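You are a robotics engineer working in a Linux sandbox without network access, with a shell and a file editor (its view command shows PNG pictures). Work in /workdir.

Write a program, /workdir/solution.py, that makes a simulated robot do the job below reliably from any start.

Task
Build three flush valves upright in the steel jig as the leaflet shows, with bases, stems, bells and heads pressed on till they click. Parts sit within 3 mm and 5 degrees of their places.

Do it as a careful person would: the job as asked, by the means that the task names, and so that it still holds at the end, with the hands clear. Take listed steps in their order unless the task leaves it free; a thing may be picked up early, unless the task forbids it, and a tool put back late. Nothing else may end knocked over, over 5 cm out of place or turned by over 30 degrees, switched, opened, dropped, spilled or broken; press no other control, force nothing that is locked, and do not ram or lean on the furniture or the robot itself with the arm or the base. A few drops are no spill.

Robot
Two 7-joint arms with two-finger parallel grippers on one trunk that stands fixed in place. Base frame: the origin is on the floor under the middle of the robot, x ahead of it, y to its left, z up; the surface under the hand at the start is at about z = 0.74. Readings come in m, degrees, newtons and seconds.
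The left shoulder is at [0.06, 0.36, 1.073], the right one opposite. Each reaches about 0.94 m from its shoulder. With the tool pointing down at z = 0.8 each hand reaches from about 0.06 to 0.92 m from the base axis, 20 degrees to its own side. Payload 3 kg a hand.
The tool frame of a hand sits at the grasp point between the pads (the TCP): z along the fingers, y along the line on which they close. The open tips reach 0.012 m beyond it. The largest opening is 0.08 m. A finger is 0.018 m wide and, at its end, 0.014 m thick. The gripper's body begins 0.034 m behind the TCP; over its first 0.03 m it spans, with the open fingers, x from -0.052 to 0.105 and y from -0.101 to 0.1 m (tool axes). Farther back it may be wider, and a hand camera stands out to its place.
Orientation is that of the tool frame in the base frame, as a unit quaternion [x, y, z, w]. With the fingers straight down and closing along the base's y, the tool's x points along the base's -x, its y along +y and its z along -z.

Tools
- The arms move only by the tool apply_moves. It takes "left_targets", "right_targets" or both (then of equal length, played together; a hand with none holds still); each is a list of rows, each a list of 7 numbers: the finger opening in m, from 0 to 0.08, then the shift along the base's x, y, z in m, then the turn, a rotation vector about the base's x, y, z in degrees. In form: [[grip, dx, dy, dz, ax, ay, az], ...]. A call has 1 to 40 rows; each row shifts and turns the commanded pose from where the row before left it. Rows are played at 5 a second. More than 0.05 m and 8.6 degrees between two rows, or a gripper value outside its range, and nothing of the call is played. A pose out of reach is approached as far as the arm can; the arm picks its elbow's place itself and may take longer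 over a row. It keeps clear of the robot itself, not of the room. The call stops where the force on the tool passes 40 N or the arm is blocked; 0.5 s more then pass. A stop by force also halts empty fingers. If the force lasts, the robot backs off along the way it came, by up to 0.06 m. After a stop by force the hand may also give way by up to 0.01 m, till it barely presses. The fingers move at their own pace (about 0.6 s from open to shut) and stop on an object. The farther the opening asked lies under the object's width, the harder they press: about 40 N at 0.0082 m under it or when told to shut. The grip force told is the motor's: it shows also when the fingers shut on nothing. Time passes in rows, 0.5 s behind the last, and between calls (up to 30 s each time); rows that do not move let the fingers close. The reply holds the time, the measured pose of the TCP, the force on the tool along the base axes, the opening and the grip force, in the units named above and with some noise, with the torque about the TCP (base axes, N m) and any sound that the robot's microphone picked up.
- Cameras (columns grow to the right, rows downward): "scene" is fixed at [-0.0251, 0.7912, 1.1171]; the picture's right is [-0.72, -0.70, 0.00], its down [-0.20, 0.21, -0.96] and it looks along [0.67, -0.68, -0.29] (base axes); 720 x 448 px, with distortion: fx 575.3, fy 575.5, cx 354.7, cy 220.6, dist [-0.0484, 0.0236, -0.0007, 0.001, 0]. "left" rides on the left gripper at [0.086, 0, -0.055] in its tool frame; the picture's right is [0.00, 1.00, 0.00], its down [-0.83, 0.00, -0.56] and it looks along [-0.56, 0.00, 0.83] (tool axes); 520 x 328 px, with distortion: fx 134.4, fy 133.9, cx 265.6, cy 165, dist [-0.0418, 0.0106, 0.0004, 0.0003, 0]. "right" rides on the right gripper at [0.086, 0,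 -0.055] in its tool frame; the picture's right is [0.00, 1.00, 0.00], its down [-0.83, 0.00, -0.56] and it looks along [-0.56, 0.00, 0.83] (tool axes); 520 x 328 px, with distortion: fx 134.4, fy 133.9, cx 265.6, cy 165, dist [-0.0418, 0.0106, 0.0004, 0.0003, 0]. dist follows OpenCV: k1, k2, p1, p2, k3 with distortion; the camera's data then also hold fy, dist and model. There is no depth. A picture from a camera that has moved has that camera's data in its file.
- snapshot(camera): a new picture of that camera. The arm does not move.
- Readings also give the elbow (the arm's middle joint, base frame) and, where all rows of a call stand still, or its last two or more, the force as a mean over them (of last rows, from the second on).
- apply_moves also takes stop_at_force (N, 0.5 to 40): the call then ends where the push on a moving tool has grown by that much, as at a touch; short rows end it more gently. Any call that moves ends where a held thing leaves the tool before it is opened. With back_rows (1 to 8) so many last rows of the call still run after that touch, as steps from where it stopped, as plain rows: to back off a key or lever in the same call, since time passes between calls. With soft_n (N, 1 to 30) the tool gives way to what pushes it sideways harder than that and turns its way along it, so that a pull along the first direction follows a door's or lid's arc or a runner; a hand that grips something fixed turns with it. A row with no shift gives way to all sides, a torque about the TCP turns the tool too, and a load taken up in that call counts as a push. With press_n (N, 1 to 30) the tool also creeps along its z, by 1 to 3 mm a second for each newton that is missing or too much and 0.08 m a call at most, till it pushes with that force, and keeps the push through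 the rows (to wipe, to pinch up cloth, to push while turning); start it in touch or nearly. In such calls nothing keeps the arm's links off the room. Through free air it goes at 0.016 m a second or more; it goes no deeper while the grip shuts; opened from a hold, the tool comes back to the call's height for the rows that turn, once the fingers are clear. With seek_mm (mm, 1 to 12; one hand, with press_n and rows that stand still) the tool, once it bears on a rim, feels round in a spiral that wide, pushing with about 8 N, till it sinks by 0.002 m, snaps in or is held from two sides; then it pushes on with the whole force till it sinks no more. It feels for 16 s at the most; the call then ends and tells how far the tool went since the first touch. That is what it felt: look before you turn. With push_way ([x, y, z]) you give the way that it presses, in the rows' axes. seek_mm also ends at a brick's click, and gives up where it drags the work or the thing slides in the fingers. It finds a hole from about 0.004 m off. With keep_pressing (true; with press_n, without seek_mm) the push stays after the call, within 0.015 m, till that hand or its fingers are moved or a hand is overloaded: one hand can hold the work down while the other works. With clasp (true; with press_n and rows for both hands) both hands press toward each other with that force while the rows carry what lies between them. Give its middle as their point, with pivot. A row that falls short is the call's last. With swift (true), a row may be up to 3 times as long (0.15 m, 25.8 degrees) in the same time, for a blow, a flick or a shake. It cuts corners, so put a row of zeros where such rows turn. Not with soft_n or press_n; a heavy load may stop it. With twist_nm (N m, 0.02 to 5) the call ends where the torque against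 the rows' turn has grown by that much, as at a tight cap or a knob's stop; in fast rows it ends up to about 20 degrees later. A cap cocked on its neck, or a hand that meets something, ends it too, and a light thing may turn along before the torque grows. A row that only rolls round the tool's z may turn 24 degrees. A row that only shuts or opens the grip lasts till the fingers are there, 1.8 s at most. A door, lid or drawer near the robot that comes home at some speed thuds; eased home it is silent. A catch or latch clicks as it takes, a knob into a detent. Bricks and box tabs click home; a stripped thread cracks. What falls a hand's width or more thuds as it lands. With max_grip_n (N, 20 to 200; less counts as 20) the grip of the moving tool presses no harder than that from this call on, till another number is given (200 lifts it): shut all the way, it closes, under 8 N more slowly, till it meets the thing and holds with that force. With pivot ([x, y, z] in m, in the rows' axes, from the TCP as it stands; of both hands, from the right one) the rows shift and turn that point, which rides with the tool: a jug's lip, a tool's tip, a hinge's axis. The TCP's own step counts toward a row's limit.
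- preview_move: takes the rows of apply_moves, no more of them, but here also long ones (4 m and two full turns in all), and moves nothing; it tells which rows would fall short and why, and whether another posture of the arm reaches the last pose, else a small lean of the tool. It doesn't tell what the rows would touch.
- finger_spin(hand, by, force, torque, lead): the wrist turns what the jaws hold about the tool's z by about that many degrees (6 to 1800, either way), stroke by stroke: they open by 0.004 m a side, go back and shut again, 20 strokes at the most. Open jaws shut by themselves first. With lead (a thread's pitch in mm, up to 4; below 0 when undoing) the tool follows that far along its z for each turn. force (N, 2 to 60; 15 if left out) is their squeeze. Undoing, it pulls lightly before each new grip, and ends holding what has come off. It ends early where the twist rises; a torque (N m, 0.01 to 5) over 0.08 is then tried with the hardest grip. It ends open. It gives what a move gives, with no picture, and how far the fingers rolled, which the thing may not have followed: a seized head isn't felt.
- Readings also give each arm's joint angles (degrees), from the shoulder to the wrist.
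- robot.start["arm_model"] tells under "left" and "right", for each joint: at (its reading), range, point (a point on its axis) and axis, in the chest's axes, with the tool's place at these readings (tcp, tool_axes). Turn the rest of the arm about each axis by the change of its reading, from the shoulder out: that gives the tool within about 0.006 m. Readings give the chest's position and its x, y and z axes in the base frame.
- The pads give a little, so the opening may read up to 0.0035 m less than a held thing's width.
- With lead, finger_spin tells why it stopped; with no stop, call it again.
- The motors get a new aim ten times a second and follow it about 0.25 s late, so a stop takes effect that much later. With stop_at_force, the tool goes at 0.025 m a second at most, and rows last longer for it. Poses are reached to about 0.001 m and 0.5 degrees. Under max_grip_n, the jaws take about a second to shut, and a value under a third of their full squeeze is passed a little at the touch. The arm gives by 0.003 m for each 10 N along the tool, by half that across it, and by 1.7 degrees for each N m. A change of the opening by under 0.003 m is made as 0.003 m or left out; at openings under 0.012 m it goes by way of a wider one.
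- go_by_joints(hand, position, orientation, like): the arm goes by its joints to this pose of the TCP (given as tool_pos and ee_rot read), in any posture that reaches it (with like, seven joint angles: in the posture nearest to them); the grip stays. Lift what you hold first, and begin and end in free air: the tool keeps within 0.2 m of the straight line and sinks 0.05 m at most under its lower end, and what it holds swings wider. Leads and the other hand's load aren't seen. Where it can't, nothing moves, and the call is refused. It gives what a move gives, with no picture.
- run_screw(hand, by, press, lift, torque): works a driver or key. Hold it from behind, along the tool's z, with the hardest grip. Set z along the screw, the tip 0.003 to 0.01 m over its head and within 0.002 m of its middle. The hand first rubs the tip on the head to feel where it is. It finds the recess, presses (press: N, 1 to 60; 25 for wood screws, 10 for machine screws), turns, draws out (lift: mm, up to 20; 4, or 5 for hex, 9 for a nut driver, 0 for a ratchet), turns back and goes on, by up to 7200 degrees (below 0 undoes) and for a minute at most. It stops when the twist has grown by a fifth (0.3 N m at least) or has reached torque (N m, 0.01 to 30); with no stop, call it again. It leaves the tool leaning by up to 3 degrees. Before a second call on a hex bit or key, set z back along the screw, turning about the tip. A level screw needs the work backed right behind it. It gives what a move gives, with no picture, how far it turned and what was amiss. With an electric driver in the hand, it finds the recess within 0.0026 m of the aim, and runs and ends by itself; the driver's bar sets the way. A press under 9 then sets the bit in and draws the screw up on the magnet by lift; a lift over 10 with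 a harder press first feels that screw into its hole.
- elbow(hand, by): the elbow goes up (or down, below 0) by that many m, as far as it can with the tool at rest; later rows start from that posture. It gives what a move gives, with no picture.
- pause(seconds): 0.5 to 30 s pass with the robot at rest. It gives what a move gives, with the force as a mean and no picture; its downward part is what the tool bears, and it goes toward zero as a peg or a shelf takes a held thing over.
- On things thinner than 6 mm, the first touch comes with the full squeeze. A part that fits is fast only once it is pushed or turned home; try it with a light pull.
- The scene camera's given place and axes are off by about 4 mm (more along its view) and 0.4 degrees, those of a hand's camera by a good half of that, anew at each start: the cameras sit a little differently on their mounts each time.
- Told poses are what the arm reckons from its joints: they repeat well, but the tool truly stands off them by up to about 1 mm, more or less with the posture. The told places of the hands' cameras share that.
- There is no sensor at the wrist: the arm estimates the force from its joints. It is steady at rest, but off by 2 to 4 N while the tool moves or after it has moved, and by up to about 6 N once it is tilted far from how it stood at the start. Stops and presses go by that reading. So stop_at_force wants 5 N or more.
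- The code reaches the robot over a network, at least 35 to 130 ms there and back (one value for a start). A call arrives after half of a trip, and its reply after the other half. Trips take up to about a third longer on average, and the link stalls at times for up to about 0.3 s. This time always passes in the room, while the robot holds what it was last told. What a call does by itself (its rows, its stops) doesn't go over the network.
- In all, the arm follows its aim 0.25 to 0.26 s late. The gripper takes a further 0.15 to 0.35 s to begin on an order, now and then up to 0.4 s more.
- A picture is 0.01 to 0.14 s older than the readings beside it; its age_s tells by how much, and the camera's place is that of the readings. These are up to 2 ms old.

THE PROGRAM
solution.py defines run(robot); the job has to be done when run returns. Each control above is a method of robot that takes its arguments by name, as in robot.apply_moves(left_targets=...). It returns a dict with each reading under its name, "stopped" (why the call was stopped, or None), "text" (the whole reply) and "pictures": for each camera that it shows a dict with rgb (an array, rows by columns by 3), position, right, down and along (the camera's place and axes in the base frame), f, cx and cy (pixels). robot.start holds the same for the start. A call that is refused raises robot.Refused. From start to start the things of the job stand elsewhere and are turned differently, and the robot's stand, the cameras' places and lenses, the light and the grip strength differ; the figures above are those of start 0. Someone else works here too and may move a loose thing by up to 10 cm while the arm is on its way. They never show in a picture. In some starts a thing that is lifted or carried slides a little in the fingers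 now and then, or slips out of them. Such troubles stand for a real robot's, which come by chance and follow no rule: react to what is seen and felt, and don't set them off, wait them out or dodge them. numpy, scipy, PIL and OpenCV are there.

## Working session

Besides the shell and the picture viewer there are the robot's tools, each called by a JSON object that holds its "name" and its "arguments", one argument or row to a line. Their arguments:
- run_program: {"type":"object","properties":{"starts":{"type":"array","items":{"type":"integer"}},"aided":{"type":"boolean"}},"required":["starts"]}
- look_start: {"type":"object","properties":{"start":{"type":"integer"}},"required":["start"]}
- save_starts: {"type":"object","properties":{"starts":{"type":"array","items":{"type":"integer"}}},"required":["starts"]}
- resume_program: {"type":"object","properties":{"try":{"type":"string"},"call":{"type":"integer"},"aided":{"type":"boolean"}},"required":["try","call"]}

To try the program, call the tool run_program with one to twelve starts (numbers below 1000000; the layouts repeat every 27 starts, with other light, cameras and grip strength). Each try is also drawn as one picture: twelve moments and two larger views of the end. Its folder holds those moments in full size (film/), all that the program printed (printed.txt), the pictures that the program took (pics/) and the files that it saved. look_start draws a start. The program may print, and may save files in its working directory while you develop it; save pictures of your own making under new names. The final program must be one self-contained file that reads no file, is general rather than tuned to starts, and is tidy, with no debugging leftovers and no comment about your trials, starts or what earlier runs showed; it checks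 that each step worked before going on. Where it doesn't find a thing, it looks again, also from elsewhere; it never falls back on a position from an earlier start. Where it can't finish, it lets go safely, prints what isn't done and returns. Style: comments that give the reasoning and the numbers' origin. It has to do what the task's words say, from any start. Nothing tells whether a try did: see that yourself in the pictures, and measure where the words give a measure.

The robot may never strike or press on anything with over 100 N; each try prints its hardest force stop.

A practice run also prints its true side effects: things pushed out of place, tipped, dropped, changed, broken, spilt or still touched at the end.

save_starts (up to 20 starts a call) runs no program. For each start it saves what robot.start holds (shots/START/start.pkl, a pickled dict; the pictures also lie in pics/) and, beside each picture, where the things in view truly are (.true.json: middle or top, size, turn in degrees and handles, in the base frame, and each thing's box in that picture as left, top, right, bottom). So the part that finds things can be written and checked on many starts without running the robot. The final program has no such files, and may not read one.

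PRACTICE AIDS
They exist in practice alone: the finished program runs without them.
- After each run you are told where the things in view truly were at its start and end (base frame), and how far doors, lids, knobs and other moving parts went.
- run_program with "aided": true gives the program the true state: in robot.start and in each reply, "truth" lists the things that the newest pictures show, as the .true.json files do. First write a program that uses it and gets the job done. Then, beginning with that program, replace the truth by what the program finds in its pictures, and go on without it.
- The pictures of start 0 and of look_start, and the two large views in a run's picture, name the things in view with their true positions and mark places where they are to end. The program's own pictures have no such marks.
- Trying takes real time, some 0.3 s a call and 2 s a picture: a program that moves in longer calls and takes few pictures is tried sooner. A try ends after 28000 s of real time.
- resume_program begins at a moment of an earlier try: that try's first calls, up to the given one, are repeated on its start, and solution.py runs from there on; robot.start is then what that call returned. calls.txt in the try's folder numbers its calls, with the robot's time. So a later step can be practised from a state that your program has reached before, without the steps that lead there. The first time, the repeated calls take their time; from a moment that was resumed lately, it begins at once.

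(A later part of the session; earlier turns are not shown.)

```bash
cd /workdir; cat src/a_base.py src/b_shape.py
```

```text
import contextlib
import copy
import functools
import itertools
import re
from collections import namedtuple
from types import SimpleNamespace

import cv2
import numpy as np
from scipy import ndimage
from scipy.linalg import block_diag
from scipy.sparse.csgraph import dijkstra
from scipy.spatial import cKDTree
from scipy.spatial.distance import cdist
from scipy.spatial.transform import Rotation

X, Y, Z = np.eye(3)
MM = 0.001
TABLE = 0.74                                    # bench top, from the task
DOWN = np.diag([-1.0, 1.0, -1.0])               # tool axes with the fingers straight down
OPEN = 0.08                                     # largest finger opening


# ---------------------------------------------------------------- geometry

def norm(v):
    return np.linalg.norm(v, axis=-1)


def unit(v):
    return v / np.maximum(norm(v), 1e-12)[..., None]


def dot(a, b):
    return np.einsum("...i,...i->...", a, b)


def turn(axis, degrees):
    """Rotation matrix (or matrices) about a unit axis."""
    return Rotation.from_rotvec(np.asarray(axis) * np.asarray(degrees, float)[..., None], degrees=True).as_matrix()


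def rotvec(R):
    return Rotation.from_matrix(R).as_rotvec()


def angle(a, b):
    return np.degrees(np.arccos(np.clip(dot(a, b), -1, 1)))


def frame(z, x=(0.8, 0.36, 0.48)):
    """Axes with the given z and with x as near to the given x as can be."""
    z = unit(np.asarray(z, float))
    y = unit(np.cross(z, x))
    return np.stack([np.cross(y, z), y, z], -1)


def pose(p, R=np.eye(3)):
    """Homogeneous pose (or poses)."""
    p, R = np.asarray(p, float), np.asarray(R, float)
    T = np.zeros(np.broadcast_shapes(p.shape[:-1], R.shape[:-2]) + (4, 4))
    T[..., :3, :3], T[..., :3, 3], T[..., 3, 3] = R, p, 1
    return T


def pos(T):
    return T[..., :3, 3]


def rot(T):
    return T[..., :3, :3]


def axis(T, i=2):
    return T[..., :3, i]


def inv(T):
    R = np.swapaxes(rot(T), -1, -2)
    return pose(-np.einsum("...ij,...j->...i", R, pos(T)), R)


def carry(T, points):
    """Points (n, 3) moved by a pose, or by each of many poses."""
    return points @ np.swapaxes(rot(T), -1, -2) + pos(T)[..., None, :]


def shifted(T, d):
    return pose(pos(T) + d, rot(T))


def twist(d):
    """The pose (or poses) of a small shift and rotation vector."""
    return pose(d[..., :3], Rotation.from_rotvec(d[..., 3:]).as_matrix())


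def about(point, motion):
    """The motion, made about a point instead of the origin."""
    return pose(point) @ motion @ pose(-point)
# ---------------------------------------------------------------- shapes

class Turned:
    """A piece turned about an upright axis. Its profile lists radius, height, ... in mm, counter-clockwise."""

    CELL, RIM = 0.5 * MM, 0.05

    def __init__(self, profile, at=(0, 0)):
        self.corners = np.reshape(profile, (-1, 2)) * MM
        self.at = np.array([*at, 0]) * MM
        (_, foot), (radius, top) = self.corners.min(0), self.corners.max(0)
        self.low, self.high = self.at + [-radius, -radius, foot], self.at + [radius, radius, top]
        self.origin = np.array([0, foot - self.RIM])
        self.size = np.array([radius + self.RIM, top - foot + 2 * self.RIM])
        wall = np.zeros(np.round(self.size / self.CELL).astype(int)[::-1] + 1, np.uint8)
        cv2.fillPoly(wall, [np.round((self.corners - self.origin) / self.CELL).astype(np.int32)], 1)
        filled = np.maximum.accumulate(wall[:, ::-1], 1)[:, ::-1]
        self.tables = [((ndimage.distance_transform_edt(1 - m) - ndimage.distance_transform_edt(m) + m) * self.CELL)
                       .astype(np.float32) for m in (wall, filled)]

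    def distance(self, p, solid):
        r, h = np.hypot(p[..., 0] - self.at[0], p[..., 1] - self.at[1]), p[..., 2] - self.origin[1]
        r0, h0 = np.minimum(r, self.size[0]), np.clip(h, 0, self.size[1])
        return self.tables[solid][(h0 / self.CELL + 0.5).astype(int), (r0 / self.CELL + 0.5).astype(int)] + np.hypot(r - r0, h - h0)

    def sides(self):
        """Start, run and outward normal of each side of the profile."""
        run = np.roll(self.corners, -1, 0) - self.corners
        return self.corners, run, unit(run[:, ::-1] * [1, -1])

    def edges(self, step):
        """Points on the rings, each with its tangent and the two faces that meet there (normal times width)."""
        corners, run, normals = self.sides()
        normals = normals * norm(run)[:, None]
        for (r, h), n1, n2 in zip(corners, np.roll(normals, 1, 0), normals):
            if r > 0:
                for a in np.linspace(0, 2 * np.pi, max(8, int(2 * np.pi * r / step)), endpoint=False):
                    e = np.array([np.cos(a), np.sin(a), 0])
                    yield self.at + r * e + h * Z, np.cross(Z, e), n1[0] * e + n1[1] * Z, n2[0] * e + n2[1] * Z

    def flanks(self, step):
        """Circles whose outline lies wherever the line of sight grazes them: middle, axis, radius, normal of the profile."""
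        for start, run, n in zip(*self.sides()):
            count = int(norm(run) / step + 0.6) * (n[0] > 0.2)
            for r, h in start + np.outer(np.arange(count) + 0.5, run) / max(count, 1):
                yield (*(self.at + h * Z), *Z, r, *n)


class Rod:
    """A round bar between two points, in mm."""

    def __init__(self, start, end, radius):
        self.start, self.run, self.radius = np.multiply(start, MM), np.subtract(end, start) * MM, radius * MM
        self.low, self.high = np.minimum(start, end) * MM - self.radius, np.maximum(start, end) * MM + self.radius

    def distance(self, p, solid):
        along = np.clip((p - self.start) @ self.run / dot(self.run, self.run), 0, 1)
        return norm(p - self.start - along[..., None] * self.run) - self.radius

    def edges(self, step):
        return ()

    def flanks(self, step):
        for along in np.linspace(0, 1, int(norm(self.run) / step) + 3)[1:-1]:
            yield (*(self.start + along * self.run), *unit(self.run), self.radius, 1, 0)


class Block:
    """A box given by two corners in mm, leaning about its y axis if asked."""

    def __init__(self, low, high, lean=0, at=(0, 0, 0)):
        self.half = np.subtract(high, low) * MM / 2
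        self.pose = pose(np.array(at) * MM, turn(Y, lean)) @ pose(np.add(high, low) * MM / 2)
        self.corners = carry(self.pose, self.half * list(itertools.product((-1, 1), repeat=3)))
        self.low, self.high = self.corners.min(0), self.corners.max(0)

    def distance(self, p, solid):
        d = np.abs((p - pos(self.pose)) @ rot(self.pose)) - self.half
        return norm(np.maximum(d, 0)) + np.minimum(d.max(-1), 0)

    def edges(self, step):
        for i, s1, s2 in itertools.product(range(3), (-1, 1), (-1, 1)):
            t, n1, n2 = np.roll(rot(self.pose).T, -i, 0) * [[1], [s1], [s2]]
            a, b, c = np.roll(self.half, -i)
            count = int(2 * a / step + 0.3)
            for k in range(count):
                yield pos(self.pose) + t * a * ((2 * k + 1) / count - 1) + n1 * b + n2 * c, t, n1 * 2 * c, n2 * 2 * b

    def flanks(self, step):
        return ()


class Shape:
    """A rigid form made of pieces. `step` is the spacing of the points at which its edges are looked for."""

    def __init__(self, name, pieces, step):
        self.name, self.pieces = name, pieces
        self.low, self.high = np.min([p.low for p in pieces], 0), np.max([p.high for p in pieces], 0)
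        self.middle, self.radius = (self.low + self.high) / 2, norm(self.high - self.low) / 2
        self.round = all(isinstance(p, Turned) and not p.at.any() for p in pieces)
        self.edges = np.array([e for p in pieces for e in p.edges(step * MM)])
        self.edges = self.edges[self.distance(self.edges[:, 0]) > -MM]
        self.flanks = np.reshape([(*f, side) for p in pieces for f in p.flanks(step * MM) for side in (-1, 1)], (-1, 10))
        self.dots = self.outline(Y[None], 1)[0][0]          # points all over its surface

    def distance(self, p, solid=False):
        return np.min([piece.distance(p, solid) for piece in self.pieces], 0)

    def outline(self, eyes, focal, thin=1):
        """The edges seen from each eye: points, tangents, outward normals, and which of them show.

        A crease counts only where both its faces are over 2.5 pixels wide; else it blurs into the next edge."""
        point, tangent, n1, n2 = np.swapaxes(self.edges[::thin], 0, 1)
        sight = eyes[:, None] - point
        wide1, wide2 = (dot(sight, n) / dot(sight, sight) * np.reshape(focal, (-1, 1)) for n in (n1, n2))
        n1, n2 = unit(n1), unit(n2)
        faces = (wide1 * wide2 < 0) | ((np.minimum(wide1, wide2) > 2.5) & (dot(n1, n2) < 0.75))

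        middle, up, r, nr, nh, side = np.split(self.flanks[::thin], [3, 6, 7, 8, 9], 1)
        height = dot(eyes[:, None] - middle, up)[..., None]
        out = eyes[:, None] - middle - height * up
        graze = (r - nh * height / nr) / np.maximum(norm(out), 1e-6)[..., None]
        e = graze * unit(out) + side * np.sqrt(np.maximum(1 - graze ** 2, 0)) * np.cross(up, unit(out))
        flank = middle + r * e, nr * up - nh * e, nr * e + nh * up
        joined = [np.concatenate([np.broadcast_to(a, sight.shape), b], 1) for a, b in zip((point, tangent, unit(n1 + n2)), flank)]
        return *joined, np.concatenate([faces, np.abs(graze[..., 0]) < 1], 1)


class Thing:
    """A shape at a pose."""

    def __init__(self, shape, T):
        self.shape, self.pose, self.support = shape, T, 0.0

    @property
    def middle(self):
        return carry(self.pose, self.shape.middle[None])[0]

    def local(self, points):
        return (points - pos(self.pose)) @ rot(self.pose)

    def distance(self, points, reach=0.05, solid=True):
        """Distance from the thing, its hollows counted as solid; beyond `reach` just that from its bounding box."""
        p = self.local(points)
        outside = np.maximum(np.abs(p - self.shape.middle) - (self.shape.high - self.shape.middle), 0)
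        d = np.sqrt(dot(outside, outside))
        near = d < reach
        d[near] = self.shape.distance(p[near], solid)
        return d

    def hides(self, points, eye):
        """Whether the thing stands between each point and the eye, found by marching along the lines of sight."""
        p = self.local(points)
        way = self.local(eye) - p
        with np.errstate(divide="ignore", invalid="ignore"):
            a, b = (self.shape.low - p) / way, (self.shape.high - p) / way
        t, end = np.maximum(np.minimum(a, b).max(-1), 0), np.minimum(np.maximum(a, b).min(-1), 1)
        hidden, length, live = np.zeros(len(p), bool), norm(way), np.arange(len(p))
        for stride in 1.5 * MM * 1.12 ** np.arange(30):
            live = live[(t[live] < end[live]) & ~hidden[live]]
            if not len(live):
                break
            d = self.shape.distance(p[live] + t[live, None] * way[live])
            hidden[live] = d <= 0
            t[live] += np.maximum(d, stride) / length[live]
        return hidden
```

```bash
cd /workdir; cat src/k_chain.py src/l_plan.py
```

```text
# ---------------------------------------------------------------- kinematics

class Chain:
    """Kinematics of one arm, for many postures at once."""

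    def __init__(self, model, chest):
        self.zero = np.radians(model["at"])
        self.low, self.high = np.radians(model["range"]).T
        self.low[3] = np.radians(27)                # here the arm is stretched; the elbow must not pass over
        self.points = np.array(model["point"]) + chest
        self.axes = unit(np.array(model["axis"]))
        self.tool = pose(np.array(model["tcp"]) + chest, Rotation.from_matrix(np.array(model["tool_axes"]).T).as_matrix())
        self.skew = np.cross(np.eye(3), self.axes[:, None])

        # A stock of ordinary postures over the bench, to start solutions from.
        bounds = np.radians([[-100, -70, -100, 32, -145, -15, 0], [100, 85, 100, 160, 145, 160, 0]])
        self.stock = np.vstack([q[self.ordinary(q)] for q in np.random.default_rng(0).uniform(*bounds, (15, 10000, 7))])
        self.stock_poses = self.forward(self.stock)[0]
        self.index = cKDTree(self.features(self.stock_poses))

    def ordinary(self, q):
        T, points, _ = self.forward(q)
        return (pos(T)[:, 0] > 0.2) & (np.abs(pos(T)[:, 2] - 1) < 0.32) & (axis(T)[:, 2] < 0.3) & (points[:, 3:5, 2].min(1) > 0.84)

    @staticmethod
    def features(T):
        return np.hstack([pos(T) - 0.2 * axis(T), 0.2 * axis(T)])

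    def forward(self, q):
        """Tool poses, and a point and the axis of each joint."""
        R, t = np.tile(np.eye(3), (len(q), 1, 1)), np.zeros((len(q), 3))
        points, axes = [], []
        for p, a, K, d in zip(self.points, self.axes, self.skew, (q - self.zero).T):
            points.append(R @ p + t)
            axes.append(R @ a)
            R = R @ (np.eye(3) + np.sin(d)[:, None, None] * K + (1 - np.cos(d))[:, None, None] * (K @ K))
            t = points[-1] - R @ p
        return pose(t, R) @ self.tool, np.stack(points, 1), np.stack(axes, 1)

    def links(self, q):
        """Balls along the forearm and the wrist."""
        T, points, axes = self.forward(q)
        elbow, wrist, side = points[:, 3], points[:, 4], 0.07 * axes[:, 5]
        centres = [elbow + f * (wrist - elbow) for f in (0, 0.25, 0.5, 0.75, 1)] + [wrist + side, wrist - side, pos(T) - 0.22 * axis(T)]
        radii = np.broadcast_to([[0.09], [0.075], [0.075], [0.08], [0.07], [0.06], [0.06], [0.06]], (len(q), 8, 1))
        return np.concatenate([np.stack(centres, 1), radii], 2)

    def strain(self, q):
        """Cost of postures: joints near their limits, and a twisted arm."""
        margins = np.degrees(np.minimum(q - self.low, self.high - q))
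        return 3 * np.exp(-margins / [12, 12, 12, 7, 12, 12, 12]).sum(-1) + 0.12 * np.abs(q[..., [0, 2, 4]]).sum(-1)

    def solve(self, T, q, rounds=5, centre=0.0):
        """Damped least squares from the postures q. `centre` spends the spare joint on keeping off the limits."""
        q, room = np.array(q), np.radians([9, 9, 9, 4, 9, 9, 9])
        for i in range(rounds + 1):
            now, points, axes = self.forward(q)
            error = np.hstack([pos(T) - pos(now), 0.3 * rotvec(rot(T) @ np.swapaxes(rot(now), 1, 2))])
            if i == rounds:
                return q, norm(error) < 0.001
            J = np.concatenate([np.cross(axes, pos(now)[:, None] - points), 0.3 * axes], 2)
            free = np.where((q <= self.low + room) | (q >= self.high - room), 0.1, 1.0)
            pull = centre * (i < rounds - 4) * (np.exp(3 * (self.low - q)) - np.exp(3 * (q - self.high)))
            A = np.swapaxes(J, 1, 2) @ (J * free[..., None]) + 1e-4 * np.eye(6)
            miss = error - np.einsum("nji,nj->ni", J, pull)
            step = free * np.einsum("nji,ni->nj", J, np.linalg.solve(A, miss[..., None])[..., 0]) + pull
            step *= np.minimum(1, 0.5 / np.maximum(np.abs(step).max(1), 1e-9))[:, None]
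            q = np.clip(q + step, self.low + room, self.high - room)

    def postures(self, T, tries=4):
        """A few postures for each pose, and which of them reach it."""
        k = self.index.query(self.features(T), tries)[1].ravel()
        T, q, near = np.repeat(T, tries, 0), self.stock[k], self.stock_poses[k]
        roll = np.arctan2(dot(axis(T, 0), axis(near, 1)), dot(axis(T, 0), axis(near, 0))) * np.sign(self.axes[6] @ axis(self.tool))
        middle = (self.low[6] + self.high[6]) / 2
        q[:, 6] = (roll - middle + np.pi) % (2 * np.pi) + middle - np.pi
        q, reached = self.solve(T, q, 10, 0.3)
        return q.reshape(-1, tries, 7), reached.reshape(-1, tries)

    def follow(self, paths, q):
        """The postures that rows along the paths (n, steps) lead to, and how far along each the arm gets."""
        track, reached = [], []
        for T in np.swapaxes(paths, 0, 1):
            q, ok = self.solve(T, q, 3)
            track.append(q)
            reached.append(ok)
        return np.stack(track, 1), np.logical_and.accumulate(np.stack(reached, 1), 1)
# ---------------------------------------------------------------- planning

FREE_AIR = 0.025                                # clearance for the fast moves by joints
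SPINS = turn(Z, np.arange(0, 360, 10))
ELBOW_ROOM = Shape("elbow room", [Turned([0, 0, 170, 0, 170, 200, 0, 200])], 50)


def tightness(clearance):
    return 2 * np.clip(1 - clearance / 0.014, 0, 1) ** 2


def best_postures(arm, world, T, tries=4):
    """The easiest collision-free posture for each pose, and its cost; infinite where there is none."""
    q, reached = arm.postures(T, tries)
    cost = np.full(reached.shape, np.inf)
    free = world.clearance(arm.links(q[reached]), arm)
    cost[reached] = np.where(free > 0.008, arm.strain(q[reached]) + tightness(free / 2), np.inf)
    return q[np.arange(len(T)), cost.argmin(1)], cost.min(1)


def holds(arm, world, kind, place, table=None, like=None):
    """All ways for the open hand to stand around a part at a place, the cheapest first. `world` is without the part.

    With `like`, only the grasps that these other holds use are tried."""
    table = table or GRASPS[kind]
    spins = pose(np.zeros(3), SPINS if kind.round else SPINS[:1])
    number = np.arange(len(table.pose)) if like is None else np.unique([hold.number for hold in like])
    number, T = np.repeat(number, len(spins)), (place @ spins @ table.pose[number, None]).reshape(-1, 4, 4)
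    keep = (axis(T)[:, 2] < 0.1) & (norm(pos(T) - 0.21 * axis(T) - arm.points[0]) < 0.81) & (moved(T, PALM[-12:])[..., 2].min(1) > TABLE + 0.015)
    if not keep.any():
        return []
    number, T = number[keep], T[keep]
    hand = moved(T, hand_balls(table.opening)[number])
    palm, fingers = world.clearance(hand[:, :len(PALM)], arm), world.clearance(hand[:, len(PALM):], arm)
    keep = (palm > 0) & (fingers > 0.2 * MM)
    if not keep.any():
        return []
    number, T = number[keep], T[keep]
    q, cost = best_postures(arm, world, T)
    cost += (tightness(palm) + (1.2 if kind in (STEM, BELL) else 0.5) * tightness(2 * fingers))[keep] + table.cost[number] / 2
    failures = sum((norm(pos(T) - pos(bad)) < 0.02) & (np.sum(rot(T) * rot(bad), (1, 2)) > 2.8) for bad in world.shunned)     # within 25 degrees
    cost += np.where(failures < 2, 2 * failures, np.inf)
    return [Hold(arm, world, Thing(kind, place), table, number[i], T[i], q[i], cost[i]) for i in np.argsort(cost) if cost[i] < np.inf]


class Hold:
    """The hand around a part, with its ways from there into free air."""

    def __init__(self, arm, world, part, table, number, T, q, cost):
        self.arm, self.world, self.part, self.number, self.pose, self.q, self.cost = arm, world, part, number, T, q, cost
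        self.width, self.opening, self.grip = table.width[number], table.opening[number], inv(T) @ part.pose

    def empty(self):
        """The open hand comes and goes above the part's top, so that it clears the part even if that has been moved."""
        top = min(TABLE + 0.15, (moved(self.part.pose, self.part.shape.skin) @ [0, 0, 1, 1]).max() + 0.03)
        return way_out(self.arm, self.world.including(self.part), self.pose, self.q, self.opening, empty_leads(self.pose), over=top)

    def lifting(self):
        return way_out(self.arm, self.world, self.pose, self.q, self.width, loaded_leads(self.pose, self.part.pose), self.load)

    def lowering(self):
        return way_out(self.arm, self.world, self.pose, self.q, self.width, [[0.02 * Z]], self.load, snug=True)

    @property
    def load(self):
        return moved(self.grip, self.part.shape.skin)

    @property
    def to_take(self):
        """The cost with the ways in and out; infinite where one is barred."""
        return self.cost + self.empty.cost + self.lifting.cost if self.empty and self.lifting else np.inf

    @property
    def to_put(self):
        return self.cost + self.empty.cost + self.lowering.cost if self.empty and self.lowering else np.inf


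def way_out(arm, world, T, q, gap, leads, load=None, snug=False, over=TABLE):
    """The cheapest way from a tool pose into free air: along one of the leads, then straight up, if possible to `over`.

    `load` are the balls of a held part, which may not get deeper into anything than it starts, unless it is `snug` in a seat."""
    best, lowest = None, (moved(T, hand_balls(gap)) @ [0, 0, 1, -1]).min()
    for rank, lead in enumerate(leads):
        corners = np.cumsum([np.zeros(3), *lead, 0.3 * Z], 0)
        shifts = np.vstack([np.zeros(3)] + [np.linspace(a, b, int(norm(b - a) / 0.013) + 2)[1:] for a, b in zip(corners, corners[1:])])
        path = shifted(T, shifts)
        hand = world.clearance(moved(path, hand_balls(gap)), arm)
        part = hand if load is None else world.clearance(moved(path, load), arm)
        sound = (hand > min(hand[0], MM) - 0.7 * MM) & (snug | (part > min(part[0], 0) - 2.5 * MM))
        past_lead = np.arange(len(path)) >= np.argmin(norm(shifts - corners[-2]))
        free = np.where(np.logical_and.accumulate(sound) & past_lead, np.minimum(hand, part), -1)
        low = 0.02 * np.maximum(over - lowest - shifts[:, 2], 0)
        count = 1 + np.argmax(np.minimum(free, FREE_AIR + 3 * MM) - low)
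        if free[count - 1] < 0.012:
            continue
        track, reached = (a[0] for a in arm.follow(path[None, :count], q[None]))
        links = world.clearance(arm.links(track), arm)
        free = np.where(reached & np.logical_and.accumulate(links > 0.005), np.minimum(free[:count], links), -1)
        end = np.argmax(np.minimum(free, FREE_AIR) - low[:count])
        if free[end] < 0.012:
            continue
        cost = 0.4 * rank + 0.5 * tightness(hand[min(3, end):end + 1].min()) + tightness(free[end] / 2) + arm.strain(track[:end + 1]).max() - arm.strain(q)
        if best is None or cost < best.cost:
            turning = [shifted(T, c) for c in corners[1:-1] if norm(c - shifts[end]) > 1e-6]
            best = SimpleNamespace(poses=turning + [path[end]], q=track[end], cost=cost)
        if best.cost < 0.4 * (rank + 1):
            break
    return best


def empty_leads(T):
    """Open fingers slide off a part along their own length, or slanting upward."""
    slant = unit(Z - dot(Z, axis(T, 1)) * axis(T, 1))
    return [[-0.06 * axis(T)], [0.06 * unit(slant - axis(T))], [0.06 * slant], [-0.11 * axis(T)]]


def loaded_leads(T, place):
    """A part is lifted straight up; one that lies under or against something is first drawn out."""
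    level = unit(axis(place) * [1, 1, 0])
    if norm(axis(place)[:2]) < 0.15:
        return [[0.02 * Z]]
    across = np.cross(Z, level)
    return [[0.02 * Z], [0.05 * unit(Z - axis(T))]] + [[0.008 * Z, length * way] for length in (0.06, 0.13) for way in (-level, level, across, -across)]


def route(arm, world, start, goal, load, rounds=1, leeway=1.0):
    """Postures from start to goal with free joint moves between them, staying low; None if there are none.

    The tool goes no more than `leeway` above both ends, or nearer than both to the bench's front edge."""
    def free(q):
        T = arm.forward(q)[0]
        room = np.minimum(world.clearance(moved(T, load), arm), world.clearance(arm.links(q), arm))
        return np.where((pos(T)[:, 2] < ends[:, 2].max() + leeway) & (pos(T)[:, 0] > ends[:, 0].min() - leeway), room, -1)

    def sound(q):
        """Near an end that is itself tight, less room has to do."""
        return free(q) >= np.minimum(FREE_AIR, (tight + 0.03 * np.abs(q[:, None] - stops[:2]).max(2)).min(1))

    @functools.cache
    def passable(i, k):
        line = np.linspace(stops[i], stops[k], int(np.abs(stops[i] - stops[k]).max() / 0.03) + 2)
        return sound(line[::4]).all() and sound(line).all()

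    def shortest():
        """The shortest chain of stops; its legs are checked only once they are wanted."""
        height = pos(arm.forward(stops)[0])[:, 2] - TABLE
        costs = cdist(stops, stops) + 3 * (height + height[:, None]) + 0.3
        for _ in range(300):
            before, legs = dijkstra(costs, indices=1, return_predecessors=True)[1], [(0, 0)]
            if before[0] < 0:
                break
            while legs[-1][1] != 1:
                legs.append((legs[-1][1], before[legs[-1][1]]))
            barred = next((leg for leg in legs[1:] if not passable(*leg)), None)
            if barred is None:
                return [stops[k] for _, k in legs[1:]]
            costs[barred] = costs[barred[::-1]] = np.inf
        return None

    stops = np.array([start, goal])
    ends = pos(arm.forward(stops)[0])
    tight = free(stops) - 3 * MM
    if passable(0, 1):
        return [goal]

    # Stops are sought where the arm has just been, above both ends, between the joints' way and the straight line, and about all these.
    seeds = np.vstack([start, goal, arm.home, np.linspace(start, goal, 5)[[2, 1, 2, 3]]])
    T = arm.forward(seeds)[0]
    pulls = np.vstack([[0.33 * Z] * 4, np.linspace(*ends, 5)[1:4] - pos(T[4:]) + 0.02 * Z])
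    track, reached = arm.follow(shifted(T[:, None], np.linspace(0 * pulls, pulls, 14, axis=1)), seeds)
    likely = np.vstack([seeds[2:4], *arm.trail[-8:], track[:, 1::2][reached[:, 1::2]]])
    for spread in (0.25, 0.35, 0.5, 0.35, 0.5)[:rounds]:
        more = np.vstack([likely, arm.rng.choice(likely, 70) + arm.rng.normal(0, spread, (70, 7))])
        more = more[((more > arm.low + 0.15) & (more < arm.high - 0.15)).all(1)]
        stops = np.vstack([stops[:2], more[sound(more)]])
        passable.cache_clear()
        if way := shortest():
            return way
    return None


def by_grasp(found):
    """The first four holds of each grasp."""
    groups = {}
    for hold in found:
        groups.setdefault(hold.number, []).append(hold)
    return {number: group[:4] for number, group in groups.items()}


def plan_move(picks, places, limit=np.inf):
    """The best pair of holds that takes a part from one place to another with a single grasp, or None."""
    places = by_grasp(places)
    options = [(pick.cost + place.cost, 0.15 * np.abs(pick.q - place.q).max(), pick, place)
               for number, group in by_grasp(picks).items() for pick in group for place in places.get(number, [])]
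    best, tried = None, set()
    for least, swing, pick, place in sorted(options, key=lambda option: sum(option[:2])):
        if least + swing > limit - 0.3 or len(tried) > 80:
            break
        tried |= {pick, place} if pick.to_take < np.inf else {pick}
        if pick.to_take < limit and (cost := pick.to_take + place.to_put + swing) < limit:
            if route(pick.arm, pick.world, pick.lifting.q, place.lowering.q, np.vstack([hand_balls(pick.width), pick.load])):
                best, limit = SimpleNamespace(pick=pick, place=place, cost=cost), cost
    return best


def free_places(kind, world, spots, arm):
    """Ways to put a part down on the bare bench at these spots: upright before lying, the roomiest and handiest first."""
    def inside(points):
        return np.minimum(points[..., :2] - spots[:, :2].min(0), spots[:, :2].max(0) - points[..., :2]).min((1, 2))

    things = world.without()
    things.floor = -np.inf
    for lay in kind.lays:
        poses = (pose(spots[:, None], turn(Z, np.arange(0, 360, 15))) @ lay).reshape(-1, 4, 4)
        body = moved(poses, kind.core)
        keep = (things.clearance(body) > 0.015) & (inside(body) > -0.01)
        poses, body = poses[keep], body[keep]
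        elbow_room = things.clearance(body * [1, 1, 0, 0] + [0, 0, TABLE + 0.1, 0.06])
        handy = np.abs(norm((body[..., :3].mean(1) - arm.points[0])[:, :2]) - 0.53)
        roll = 0.14 * (kind.round and abs(lay[2, 2]) < 0.5)                 # a round part may roll on, and must not reach an edge
        risk = 2 * np.maximum(0.05 - inside(body), 0) + 5 * np.maximum(-inside(carry(poses, kind.middle + np.outer([-roll, roll], Y))), 0)
        yield from distinct(kind, poses[np.argsort(handy - 4 * elbow_room + risk)], 400 if kind is STEM else 60, 0.02 + 0.3 * kind.radius)


class Planner:
    """Chooses the next move among the things of a world. The idle arm is taken to be parked."""

    def __init__(self, world, loose, spots):
        self.arms, self.world, self.loose, self.spots = world.arms, world.without(), loose, spots
        self.world.arms = []

    def place_held(self, arm, goals):
        """A hold at the first of the goals that the arm can reach with the part as it now sits in the fingers."""
        table = SimpleNamespace(pose=inv(arm.held.pose)[None], width=[arm.gap], cost=np.zeros(1), opening=np.array([arm.held.opening]))
        for goal in goals:
            for hold in sorted(holds(arm, self.world, arm.held.shape, goal, table)[:8], key=lambda hold: hold.to_put):
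                if hold.to_put < np.inf and route(arm, self.world, arm.q, hold.lowering.q, arm.load()):
                    return hold
        return None

    def direct(self, parts, goal, world=None):
        """The best move of one of these parts straight to the goal."""
        world, best = world or self.world, None
        for arm in self.arms:
            places = holds(arm, world.without(*parts), parts[0].shape, goal) if parts else []
            for part in parts if places else ():
                move = plan_move(holds(arm, world.without(part), part.shape, part.pose), places, best.cost if best else np.inf)
                if move:
                    best, best.part = move, part
        return best

    @staticmethod
    def picks(arm, world, part):
        """Some holds by which the part can be lifted."""
        groups = by_grasp(holds(arm, world.without(part), part.shape, part.pose))
        found = sorted(itertools.chain(*groups.values()), key=lambda hold: hold.cost)
        return list(itertools.islice((hold for hold in found[:80] if hold.to_take < np.inf), 30))

    def aside(self, part, goal=None, avoid=()):
        """A move of the part to a free place on the bench: one from which it can go to the goal, if that is given."""
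        around, moves = self.world.without(part), []
        for arm in self.arms:
            picks, count = self.picks(arm, self.world, part), len(moves)
            for place in free_places(part.shape, self.world.including(*avoid), self.spots, arm) if picks else ():
                move = plan_move(picks, holds(arm, around, part.shape, place, like=picks))
                onward = move and (goal is None or self.direct([Thing(part.shape, place)], goal, around))
                if onward:
                    move.part, move.cost = part, move.cost + (0 if goal is None else onward.cost) + 0.2 * (len(moves) - count)
                    moves.append(move)
                    if len(moves) == count + 4:
                        break
        return min(moves, key=lambda move: move.cost, default=None)

    def unblock(self, part):
        """A move that takes a neighbour out of the way of the hand that is to pick up the part."""
        def free(gone):
            return any(self.picks(arm, self.world.without(*gone), part) for arm in self.arms)

        gone = sorted((other for other in self.loose if other is not part and norm(other.middle - part.middle) < 0.3),
                      key=lambda other: -norm(other.middle - part.middle))
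        if not free(gone):
            return None
        for other in list(gone):
            if free(rest := [thing for thing in gone if thing is not other]):
                gone = rest
        around_part = Thing(ELBOW_ROOM, pose(part.middle * [1, 1, 0] + TABLE * Z))
        return next(filter(None, (self.aside(other, avoid=[around_part]) for other in gone[::-1])), None)

    def towards(self, parts, goal):
        """The next move that gets one of the parts nearer to the goal, and whether it arrives."""
        if move := self.direct(parts, goal):
            return move, True
        steps = itertools.chain((self.aside(part, goal) for part in parts), map(self.unblock, parts), map(self.aside, parts))
        return next(filter(None, steps), None), False
```

```bash
cd /workdir; cat lab.py; cat t51.py; cat src/m_arm.py
```

```text
import glob,time,pickle,sys
for f in sorted(glob.glob('/workdir/src/*.py')): exec(compile(open(f).read(),f,'exec'))
import data
np.set_printoptions(precision=4,suppress=True,linewidth=200)
def loadviews(s):
    d=data.load(s); M={'left':Mount(2.5,.3),'right':Mount(2.5,.3),'scene':Mount(5,.45)}
    V=[View(c,M[c['hand']],.08) for c in d['views']]
    for v,c in zip(V,d['views']): v.hand=c['hand']
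    sc=View(d['start']['pictures']['scene'],M['scene']); sc.hand='scene'
    return d,M,V,sc
def draw(view,things,k=2,crop=None,others=None):
    im=cv2.resize(view.rgb[:,:,::-1],None,fx=k,fy=k,interpolation=cv2.INTER_CUBIC)
    for t in things:
        for v,p,tg in visible_edges(t,[view],things if others is None else others):
            P=carry(t.pose,p);o,s,*_=view.measure(P,tg@rot(t.pose).T,2*MM)
            for u,oo,ss in zip(view.project(P)[1],o,s):
                c=(0,255,0) if abs(oo)<.7 and ss>1.2 else (0,0,255)
                cv2.circle(im,tuple(np.round(((u+.5)*k-.5)*16).astype(int)),int(8*k/2),c,-1,cv2.LINE_AA,4)
    if crop is not None:
        u=(view.project(crop[0][None])[1][0]*k).astype(int);w=crop[1]
        im=cv2.copyMakeBorder(im,w,w,w,w,cv2.BORDER_CONSTANT);u=np.clip(u,0,[im.shape[1]-2*w,im.shape[0]-2*w]);im=im[u[1]:u[1]+2*w,u[0]:u[0]+2*w]
    return im
def sheet(ims,cols,out='/workdir/v/a.png'):
    ims=list(ims)
    while len(ims)%cols: ims.append(ims[0]*0)
    cv2.imwrite(out,np.vstack([np.hstack(ims[i:i+cols]) for i in range(0,len(ims),cols)]))
def alltruth(d):
    out=[]
    for t in [d['start']['truth']]+[c['truth'] for c in d['views']]:
        t=t['things'] if isinstance(t,dict) else t
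        for x in t:
            if not any(x['name']==y['name'] and norm(np.subtract(x['centre'],y['centre']))<.008 for y in out): out.append(x)
    return out
def furnish(d,M,V):
    for h in('left','right'):
        st=d['start']; v0=View(st['pictures'][h],M[h],.08); T=pose(st[h+'_tool_pos'],Rotation.from_quat(st[h+'_ee_rot']).as_matrix())
        M[h].doubt=Mount(1.5,.2).doubt; M[h].align([v for v in V if v.hand==h],carry(inv(v0.told)@T,PADS))
    jig=find_furniture(JIG,d['J'],.02,[0],[V[3],V[14],V[25],V[26]])
    fit([jig],V[14:21]+V[25:],doubt=STANDING,mounts=[M['left'],M['right']],reaches=(6,4,3,2,2));J=pos(jig.pose)
    R,L=V[:16],V[21:27];K=[jig]
    for sh,at,vs in((LEFT_MAT,(-.016,.32,0),L[:4]),(RIGHT_MAT,(-.018,-.32,0),[V[i] for i in(1,4,11,12)]),(LEAFLET,(.165,0,0),[V[i] for i in(3,7,10,13,23,25)]),(TRAY,(.222,-.66,0),[V[i] for i in(5,6,8,9,10,11)])):
        K.append(find_furniture(sh,J+at,.04,[-4,0,4],vs,K))
    return J,K,R,L
SHAPES={k.name:k for k in (*KINDS,JIG,LEFT_MAT,RIGHT_MAT,LEAFLET,TRAY)}
def loadworld(s,M=None):
    w=pickle.load(open(f'/workdir/v/w{s}.pkl','rb'))
    if M:
        for k in M: M[k].error=w['err'][k]
    return w['J'],[Thing(SHAPES[n],T) for n,T in w['things']]
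def topmap(K,extra=(),k=330,label=''):
    im=np.full((int(.86*k),int(.92*k),3),40,np.uint8); J=pos(K[0].pose)
    px=lambda p:np.c_[(J[1]+.2-p[:,1])*k,(J[0]+.52-p[:,0])*k].astype(np.int32)
    for t in sorted(K,key=lambda t:(isinstance(t.shape,Kind),t.middle[2])):
        col={'stem':(0,200,255),'bell':(255,255,255),'head':(255,100,255)}.get(t.shape.name,(110,110,110))
        if t.shape is STEM and t.pose[2,2]>.3: col=(0,0,255)
        if t.shape is BELL and t.pose[2,2]>.8: col=(255,200,100)
        pts=np.concatenate([e[0][None] for p in t.shape.pieces for e in p.edges(.003)]+[np.linspace([0,0,0],[0,0,t.shape.high[2]],60)])
        for u in px(carry(t.pose,pts)): cv2.circle(im,tuple(u),0,col)
    a=np.radians(np.arange(-90,90)); 
    for r in (.8,.89): cv2.polylines(im,[px(np.c_[.06+r*np.cos(a),-.36+r*np.sin(a)])],False,(0,120,0))
    for p,c in extra:
        for u in px(p): cv2.circle(im,tuple(u),0,c)
    cv2.putText(im,label,(2,14),0,.5,(0,255,0)); return im
# ---- loader for the run pickles
SHAPES.update(robot=BODY,cloth=CLOTH)
def _view(v,mounts):
    key=v['error'].tobytes()
    if key not in mounts:
        m=Mount(1.5,.2); m.error=m.expected=v['error']; m.bench=[v['bench']]; mounts[key]=m
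    w=View.__new__(View); w.mount=mounts[key]; w.told,w.focal,w.centre,w.dist=v['told'],v['focal'],v['centre'],v['dist']
    w.rgb=cv2.imdecode(v['png'],1); w.open=np.unpackbits(v['open'])[:w.rgb.shape[0]*w.rgb.shape[1]].reshape(w.rgb.shape[:2])
    w.hue=np.log(cv2.GaussianBlur(w.rgb.astype(np.float32),(0,0),.8)+4)@np.float32([.95,-.63,-.32]); return w
def loadstate(run,start,n):
    f='/workdir/runs/%03d_start%d/'%(run,start)+(n if isinstance(n,str) else 's%03d.pkl'%n)
    d=pickle.load(open(f,'rb')); mounts={}
    s=SimpleNamespace(**d); TH=lambda l:[Thing(SHAPES[n],T) for n,T in l]
    s.world,s.things=TH(d['world']),TH(d['things']); s.views=[_view(v,mounts) for v in d['views']]
    s.loose=[t for t in s.world if any(n==t.shape.name and np.allclose(T,t.pose) for n,T in d['loose'])]
    if s.things:
        p=s.things[0]; s.known=[t for t in s.world if not(t.shape is p.shape and norm(t.middle-p.middle)<.02)]
        s.holder=next((a for a in s.arms.values() if a['held']),None)
        if s.holder: s.known.append(Thing(hand_shape(s.holder['gap']),s.holder['pose']))
    return s
def terr(s,t):
    c=[x for x in s.truth if t.shape.name in x['name']]
    if not c: return np.full(3,np.nan)
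    x=min(c,key=lambda x:norm(t.middle-x['centre'])); return (t.middle-x['centre'])*1e3 if norm(t.middle-x['centre'])<.1 else np.full(3,np.nan)
class FakeRobot:
    class Refused(Exception): pass
    def __init__(s,start): s.start=pickle.load(open('/workdir/shots/%d/start.pkl'%(start%27),'rb'))
def loadbench(s,start):
    b=Bench(FakeRobot(start)); b.world.things=s.world; b.loose=s.loose; b.jig=next(t for t in s.world if t.shape is JIG); b.world.wall=b.jig.pose[0,3]+.46
    for a in b.arms:
        d=s.arms[a.side]; a.q,a.pose,a.gap=d['q'],d['pose'],d['gap']
        if d['held']: a.held=SimpleNamespace(shape=SHAPES[d['held'][0]],pose=d['held'][1],width=a.gap,opening=.08,firm=True)
        a.body=np.vstack([a.links(a.q[None])[0],moved(a.pose,a.load())])
    return b
def note(*a): pass
from lab import *
import resource,tracemalloc
def mem(tag):
    print(tag,'now %d peak %d rss %d'%(*[x/1e6 for x in tracemalloc.get_traced_memory()],resource.getrusage(0).ru_maxrss/1024),flush=True); tracemalloc.reset_peak()
tracemalloc.start(); mem('import')
st=pickle.load(open('shots/0/start.pkl','rb')); c=Chain(st['arm_model']['left'],np.array(st['chest position'])); mem('chain')
d,M,V,sc=loadviews(5); mem('views %d'%len(V))
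first=[View(d['start']['pictures'][h],M[h],.08) for h in('left','right')]+[sc]
j0=find_furniture(JIG,(.64,-.04),.2,[0],first); mem('jig')
J,K,R,L=furnish(d,M,V); mem('furnish')
for side,views,kinds in(('l',L,(BASE,SEAL,WASHER)),('r',R[:11],(BELL,STEM,HEAD))):
    sp=grid(J+[.1,.35 if side=='l' else -.35,0],.45,.007); x,y,_=(sp-J).T; sp=sp[(x>-.24)&(x<.46)&(abs(y)<.8)]
    for kind in kinds:
        f=find_parts(kind,3,sp,views,K); K+=f; mem(kind.name)
sp=grid(J+[.1,-.2,0],.25,.007)
for kind in (STEM,HEAD,WASHER):
    P=fallen_poses(kind,sp,R[:6],K); mem('fallen %s %d'%(kind.name,len(P)))
    best_fits(kind,P,1,R[:6],K); mem('fits')
# ---------------------------------------------------------------- moving an arm

class Trouble(Exception):
    """A step went wrong; the hand is to be freed and the place looked at again."""


class Hindrance(Trouble):
    """A step can't go as planned, but nothing was touched."""


class Arm(Chain):
    """One arm: its readings, its camera and its moves."""

    def __init__(self, robot, side):
        super().__init__(robot.start["arm_model"][side], np.array(robot.start["chest position"]))
        self.robot, self.side, self.sign = robot, side, 1 if side == "left" else -1
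        self.mount = Mount(1.5, 0.2)
        self.grip, self.held = OPEN, None       # the opening asked for; the held part's shape and pose in the tool's frame
        self.clicks, self.trail, self.rng = 0, [], np.random.default_rng(0)
        self.read(robot.start)
        self.pads = carry(inv(View(robot.start["pictures"][side], self.mount).told) @ self.pose, PADS)
        self.park = pose([0.3, 0.62 * self.sign, 1.16], DOWN)
        q, reached = self.postures(self.park[None], 12)
        self.home = min(q[reached], key=self.strain)

    def read(self, reply):
        def reading(name):
            return np.array(reply[f"{self.side}_{name}"])
        self.pose = pose(reading("tool_pos"), Rotation.from_quat(reading("ee_rot")).as_matrix())
        self.q, self.force = np.radians(reading("joint angles")), reading("wrist_force")
        self.gap, self.squeeze = float(reading("finger_gap")), float(reading("finger_force"))
        self.body = np.vstack([self.links(self.q[None])[0], moved(self.pose, self.load())])
        return reply

    @property
    def parked(self):
        return norm(pos(self.pose) - pos(self.park)) < 0.02

    @property
    def part(self):
        """The held part, where it is now."""
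        return Thing(self.held.shape, self.pose @ self.held.pose)

    @property
    def hand(self):
        return Thing(hand_shape(self.gap), self.pose)

    def bounds(self):
        middle = self.body[:, :3].mean(0)
        return middle, (norm(self.body[:, :3] - middle) + self.body[:, 3]).max()

    def distance(self, points, reach):
        return (cdist(points, self.body[:, :3]) - self.body[:, 3]).min(1)

    def load(self):
        """Balls of the hand and of what it holds, in the tool's frame."""
        hand = hand_balls(self.gap)
        return np.vstack([hand, moved(self.held.pose, self.held.shape.skin)]) if self.held else hand

    def call(self, control, may_stop=False, **arguments):
        """Use a control, and check by its reply that the move went through and the part is still held."""
        try:
            reply = self.read(control(**arguments))
        except self.robot.Refused as refusal:
            raise Hindrance(f"a move was refused ({refusal})") from None
        self.clicks += bool(re.search(r"heard:.*(snap|click)", reply["text"]))
        stopped = reply["stopped"] or ""
        if self.held and (self.squeeze < 1.5 * self.held.firm or self.gap < self.held.width - 0.006 or "left the tool" in stopped):
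            name, self.held = self.held.shape.name, None
            raise Trouble(f"the {name} slipped out of the fingers")
        if stopped and not may_stop and "left the tool" not in stopped:
            raise Trouble(f"a move was stopped ({stopped})")
        return reply

    def rows(self, rows, **options):
        rows = [[float(self.grip), *map(float, row)] for row in rows]
        return self.call(self.robot.apply_moves, **{f"{self.side}_targets": rows}, **options)

    def line(self, T, step=0.02, **options):
        """Straight to a pose, `step` metres a row."""
        shift, turning = pos(T) - pos(self.pose), np.degrees(rotvec(rot(T) @ rot(self.pose).T))
        count = int(np.clip(np.ceil(max(norm(shift) / step, norm(turning) / 5)), 1, 40))
        return self.rows([np.r_[shift, turning] / count] * count, **options)

    def feel(self, T, newtons=9, step=0.005):
        """Slowly to a pose. Tells whether something stopped the hand on the way."""
        return bool(self.line(T, step, stop_at_force=newtons, may_stop=True)["stopped"])

    def settle(self, T, point=np.zeros(3)):
        """Correct the last millimetre, till a point of the tool's frame is where the pose T has it."""
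        for _ in range(3):
            error = carry(T, point[None])[0] - carry(self.pose, point[None])[0]
            if norm(error) < 0.4 * MM:
                break
            self.rows([np.r_[error, 0, 0, 0]])

    def fingers(self, opening):
        self.grip = float(np.clip(opening, 0, OPEN))
        self.rows(np.zeros((2, 6)))

    def hop(self, goal, T=None, splits=3):
        """One move by joints. It is halved where it would stray or sink more than the robot allows, or is refused;
        a short piece that is still refused goes by rows."""
        line = self.forward(np.linspace(self.q, goal, 21))[0]
        p, T = pos(line), line[-1] if T is None else T
        if not splits or (norm(p - np.linspace(p[0], p[-1], 21)).max() < 0.13 and p[:, 2].min() > p[[0, -1], 2].min() - 0.03):
            with contextlib.suppress(Hindrance):
                return self.call(self.robot.go_by_joints, hand=self.side, position=pos(T).tolist(),
                                 orientation=Rotation.from_matrix(rot(T)).as_quat().tolist(), like=np.degrees(goal).tolist())
        if not splits:
            return self.line(T)
        self.hop((self.q + goal) / 2, None, splits - 1)
        return self.hop(goal, T, splits - 1)

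    def travel(self, world, goal, T):
        """Through free air to the tool pose T in the posture `goal`. A load is kept low and over the bench, in case it slips."""
        ways = (route(self, world, self.q, goal, self.load(), *limits) for limits in [(2, 0.04), (1, 0.1)] * bool(self.held) + [(5, 1)])
        if (stops := next(filter(None, ways), None)) is None:
            raise Hindrance("there is no free way for the arm")
        self.trail += [self.q, *stops[:-1]]
        for q in stops[:-1]:
            self.hop(q)
        self.hop(goal, T)
        if norm(pos(self.pose) - pos(T)) > 0.006:
            raise Hindrance("the arm fell short")

    def go_home(self, world):
        self.travel(world, self.home, self.park)

    def in_free_air(self, world):
        return world.clearance(moved(self.pose, self.load()), self) > 0.01

    def reach(self, world, poses):
        """Go to the first of these tool poses that lies in free air and within reach. Tells whether there was one."""
        for T in poses[world.clearance(moved(poses, self.load()), self) > FREE_AIR][:30]:
            q, reached = self.postures(T[None], 10)
            q = q[reached][world.clearance(self.links(q[reached]), self) > FREE_AIR]
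            if len(q):
                with contextlib.suppress(Hindrance):
                    self.travel(world, min(q, key=lambda q: self.strain(q) + 0.4 * np.abs(q - self.q).max()), T)
                    return True
        return False

    def look(self):
        """A picture, once the hand has come to rest."""
        self.call(self.robot.pause, seconds=0.5)
        return View(self.robot.snapshot(camera=self.side)["pictures"][self.side], self.mount, self.gap)
```

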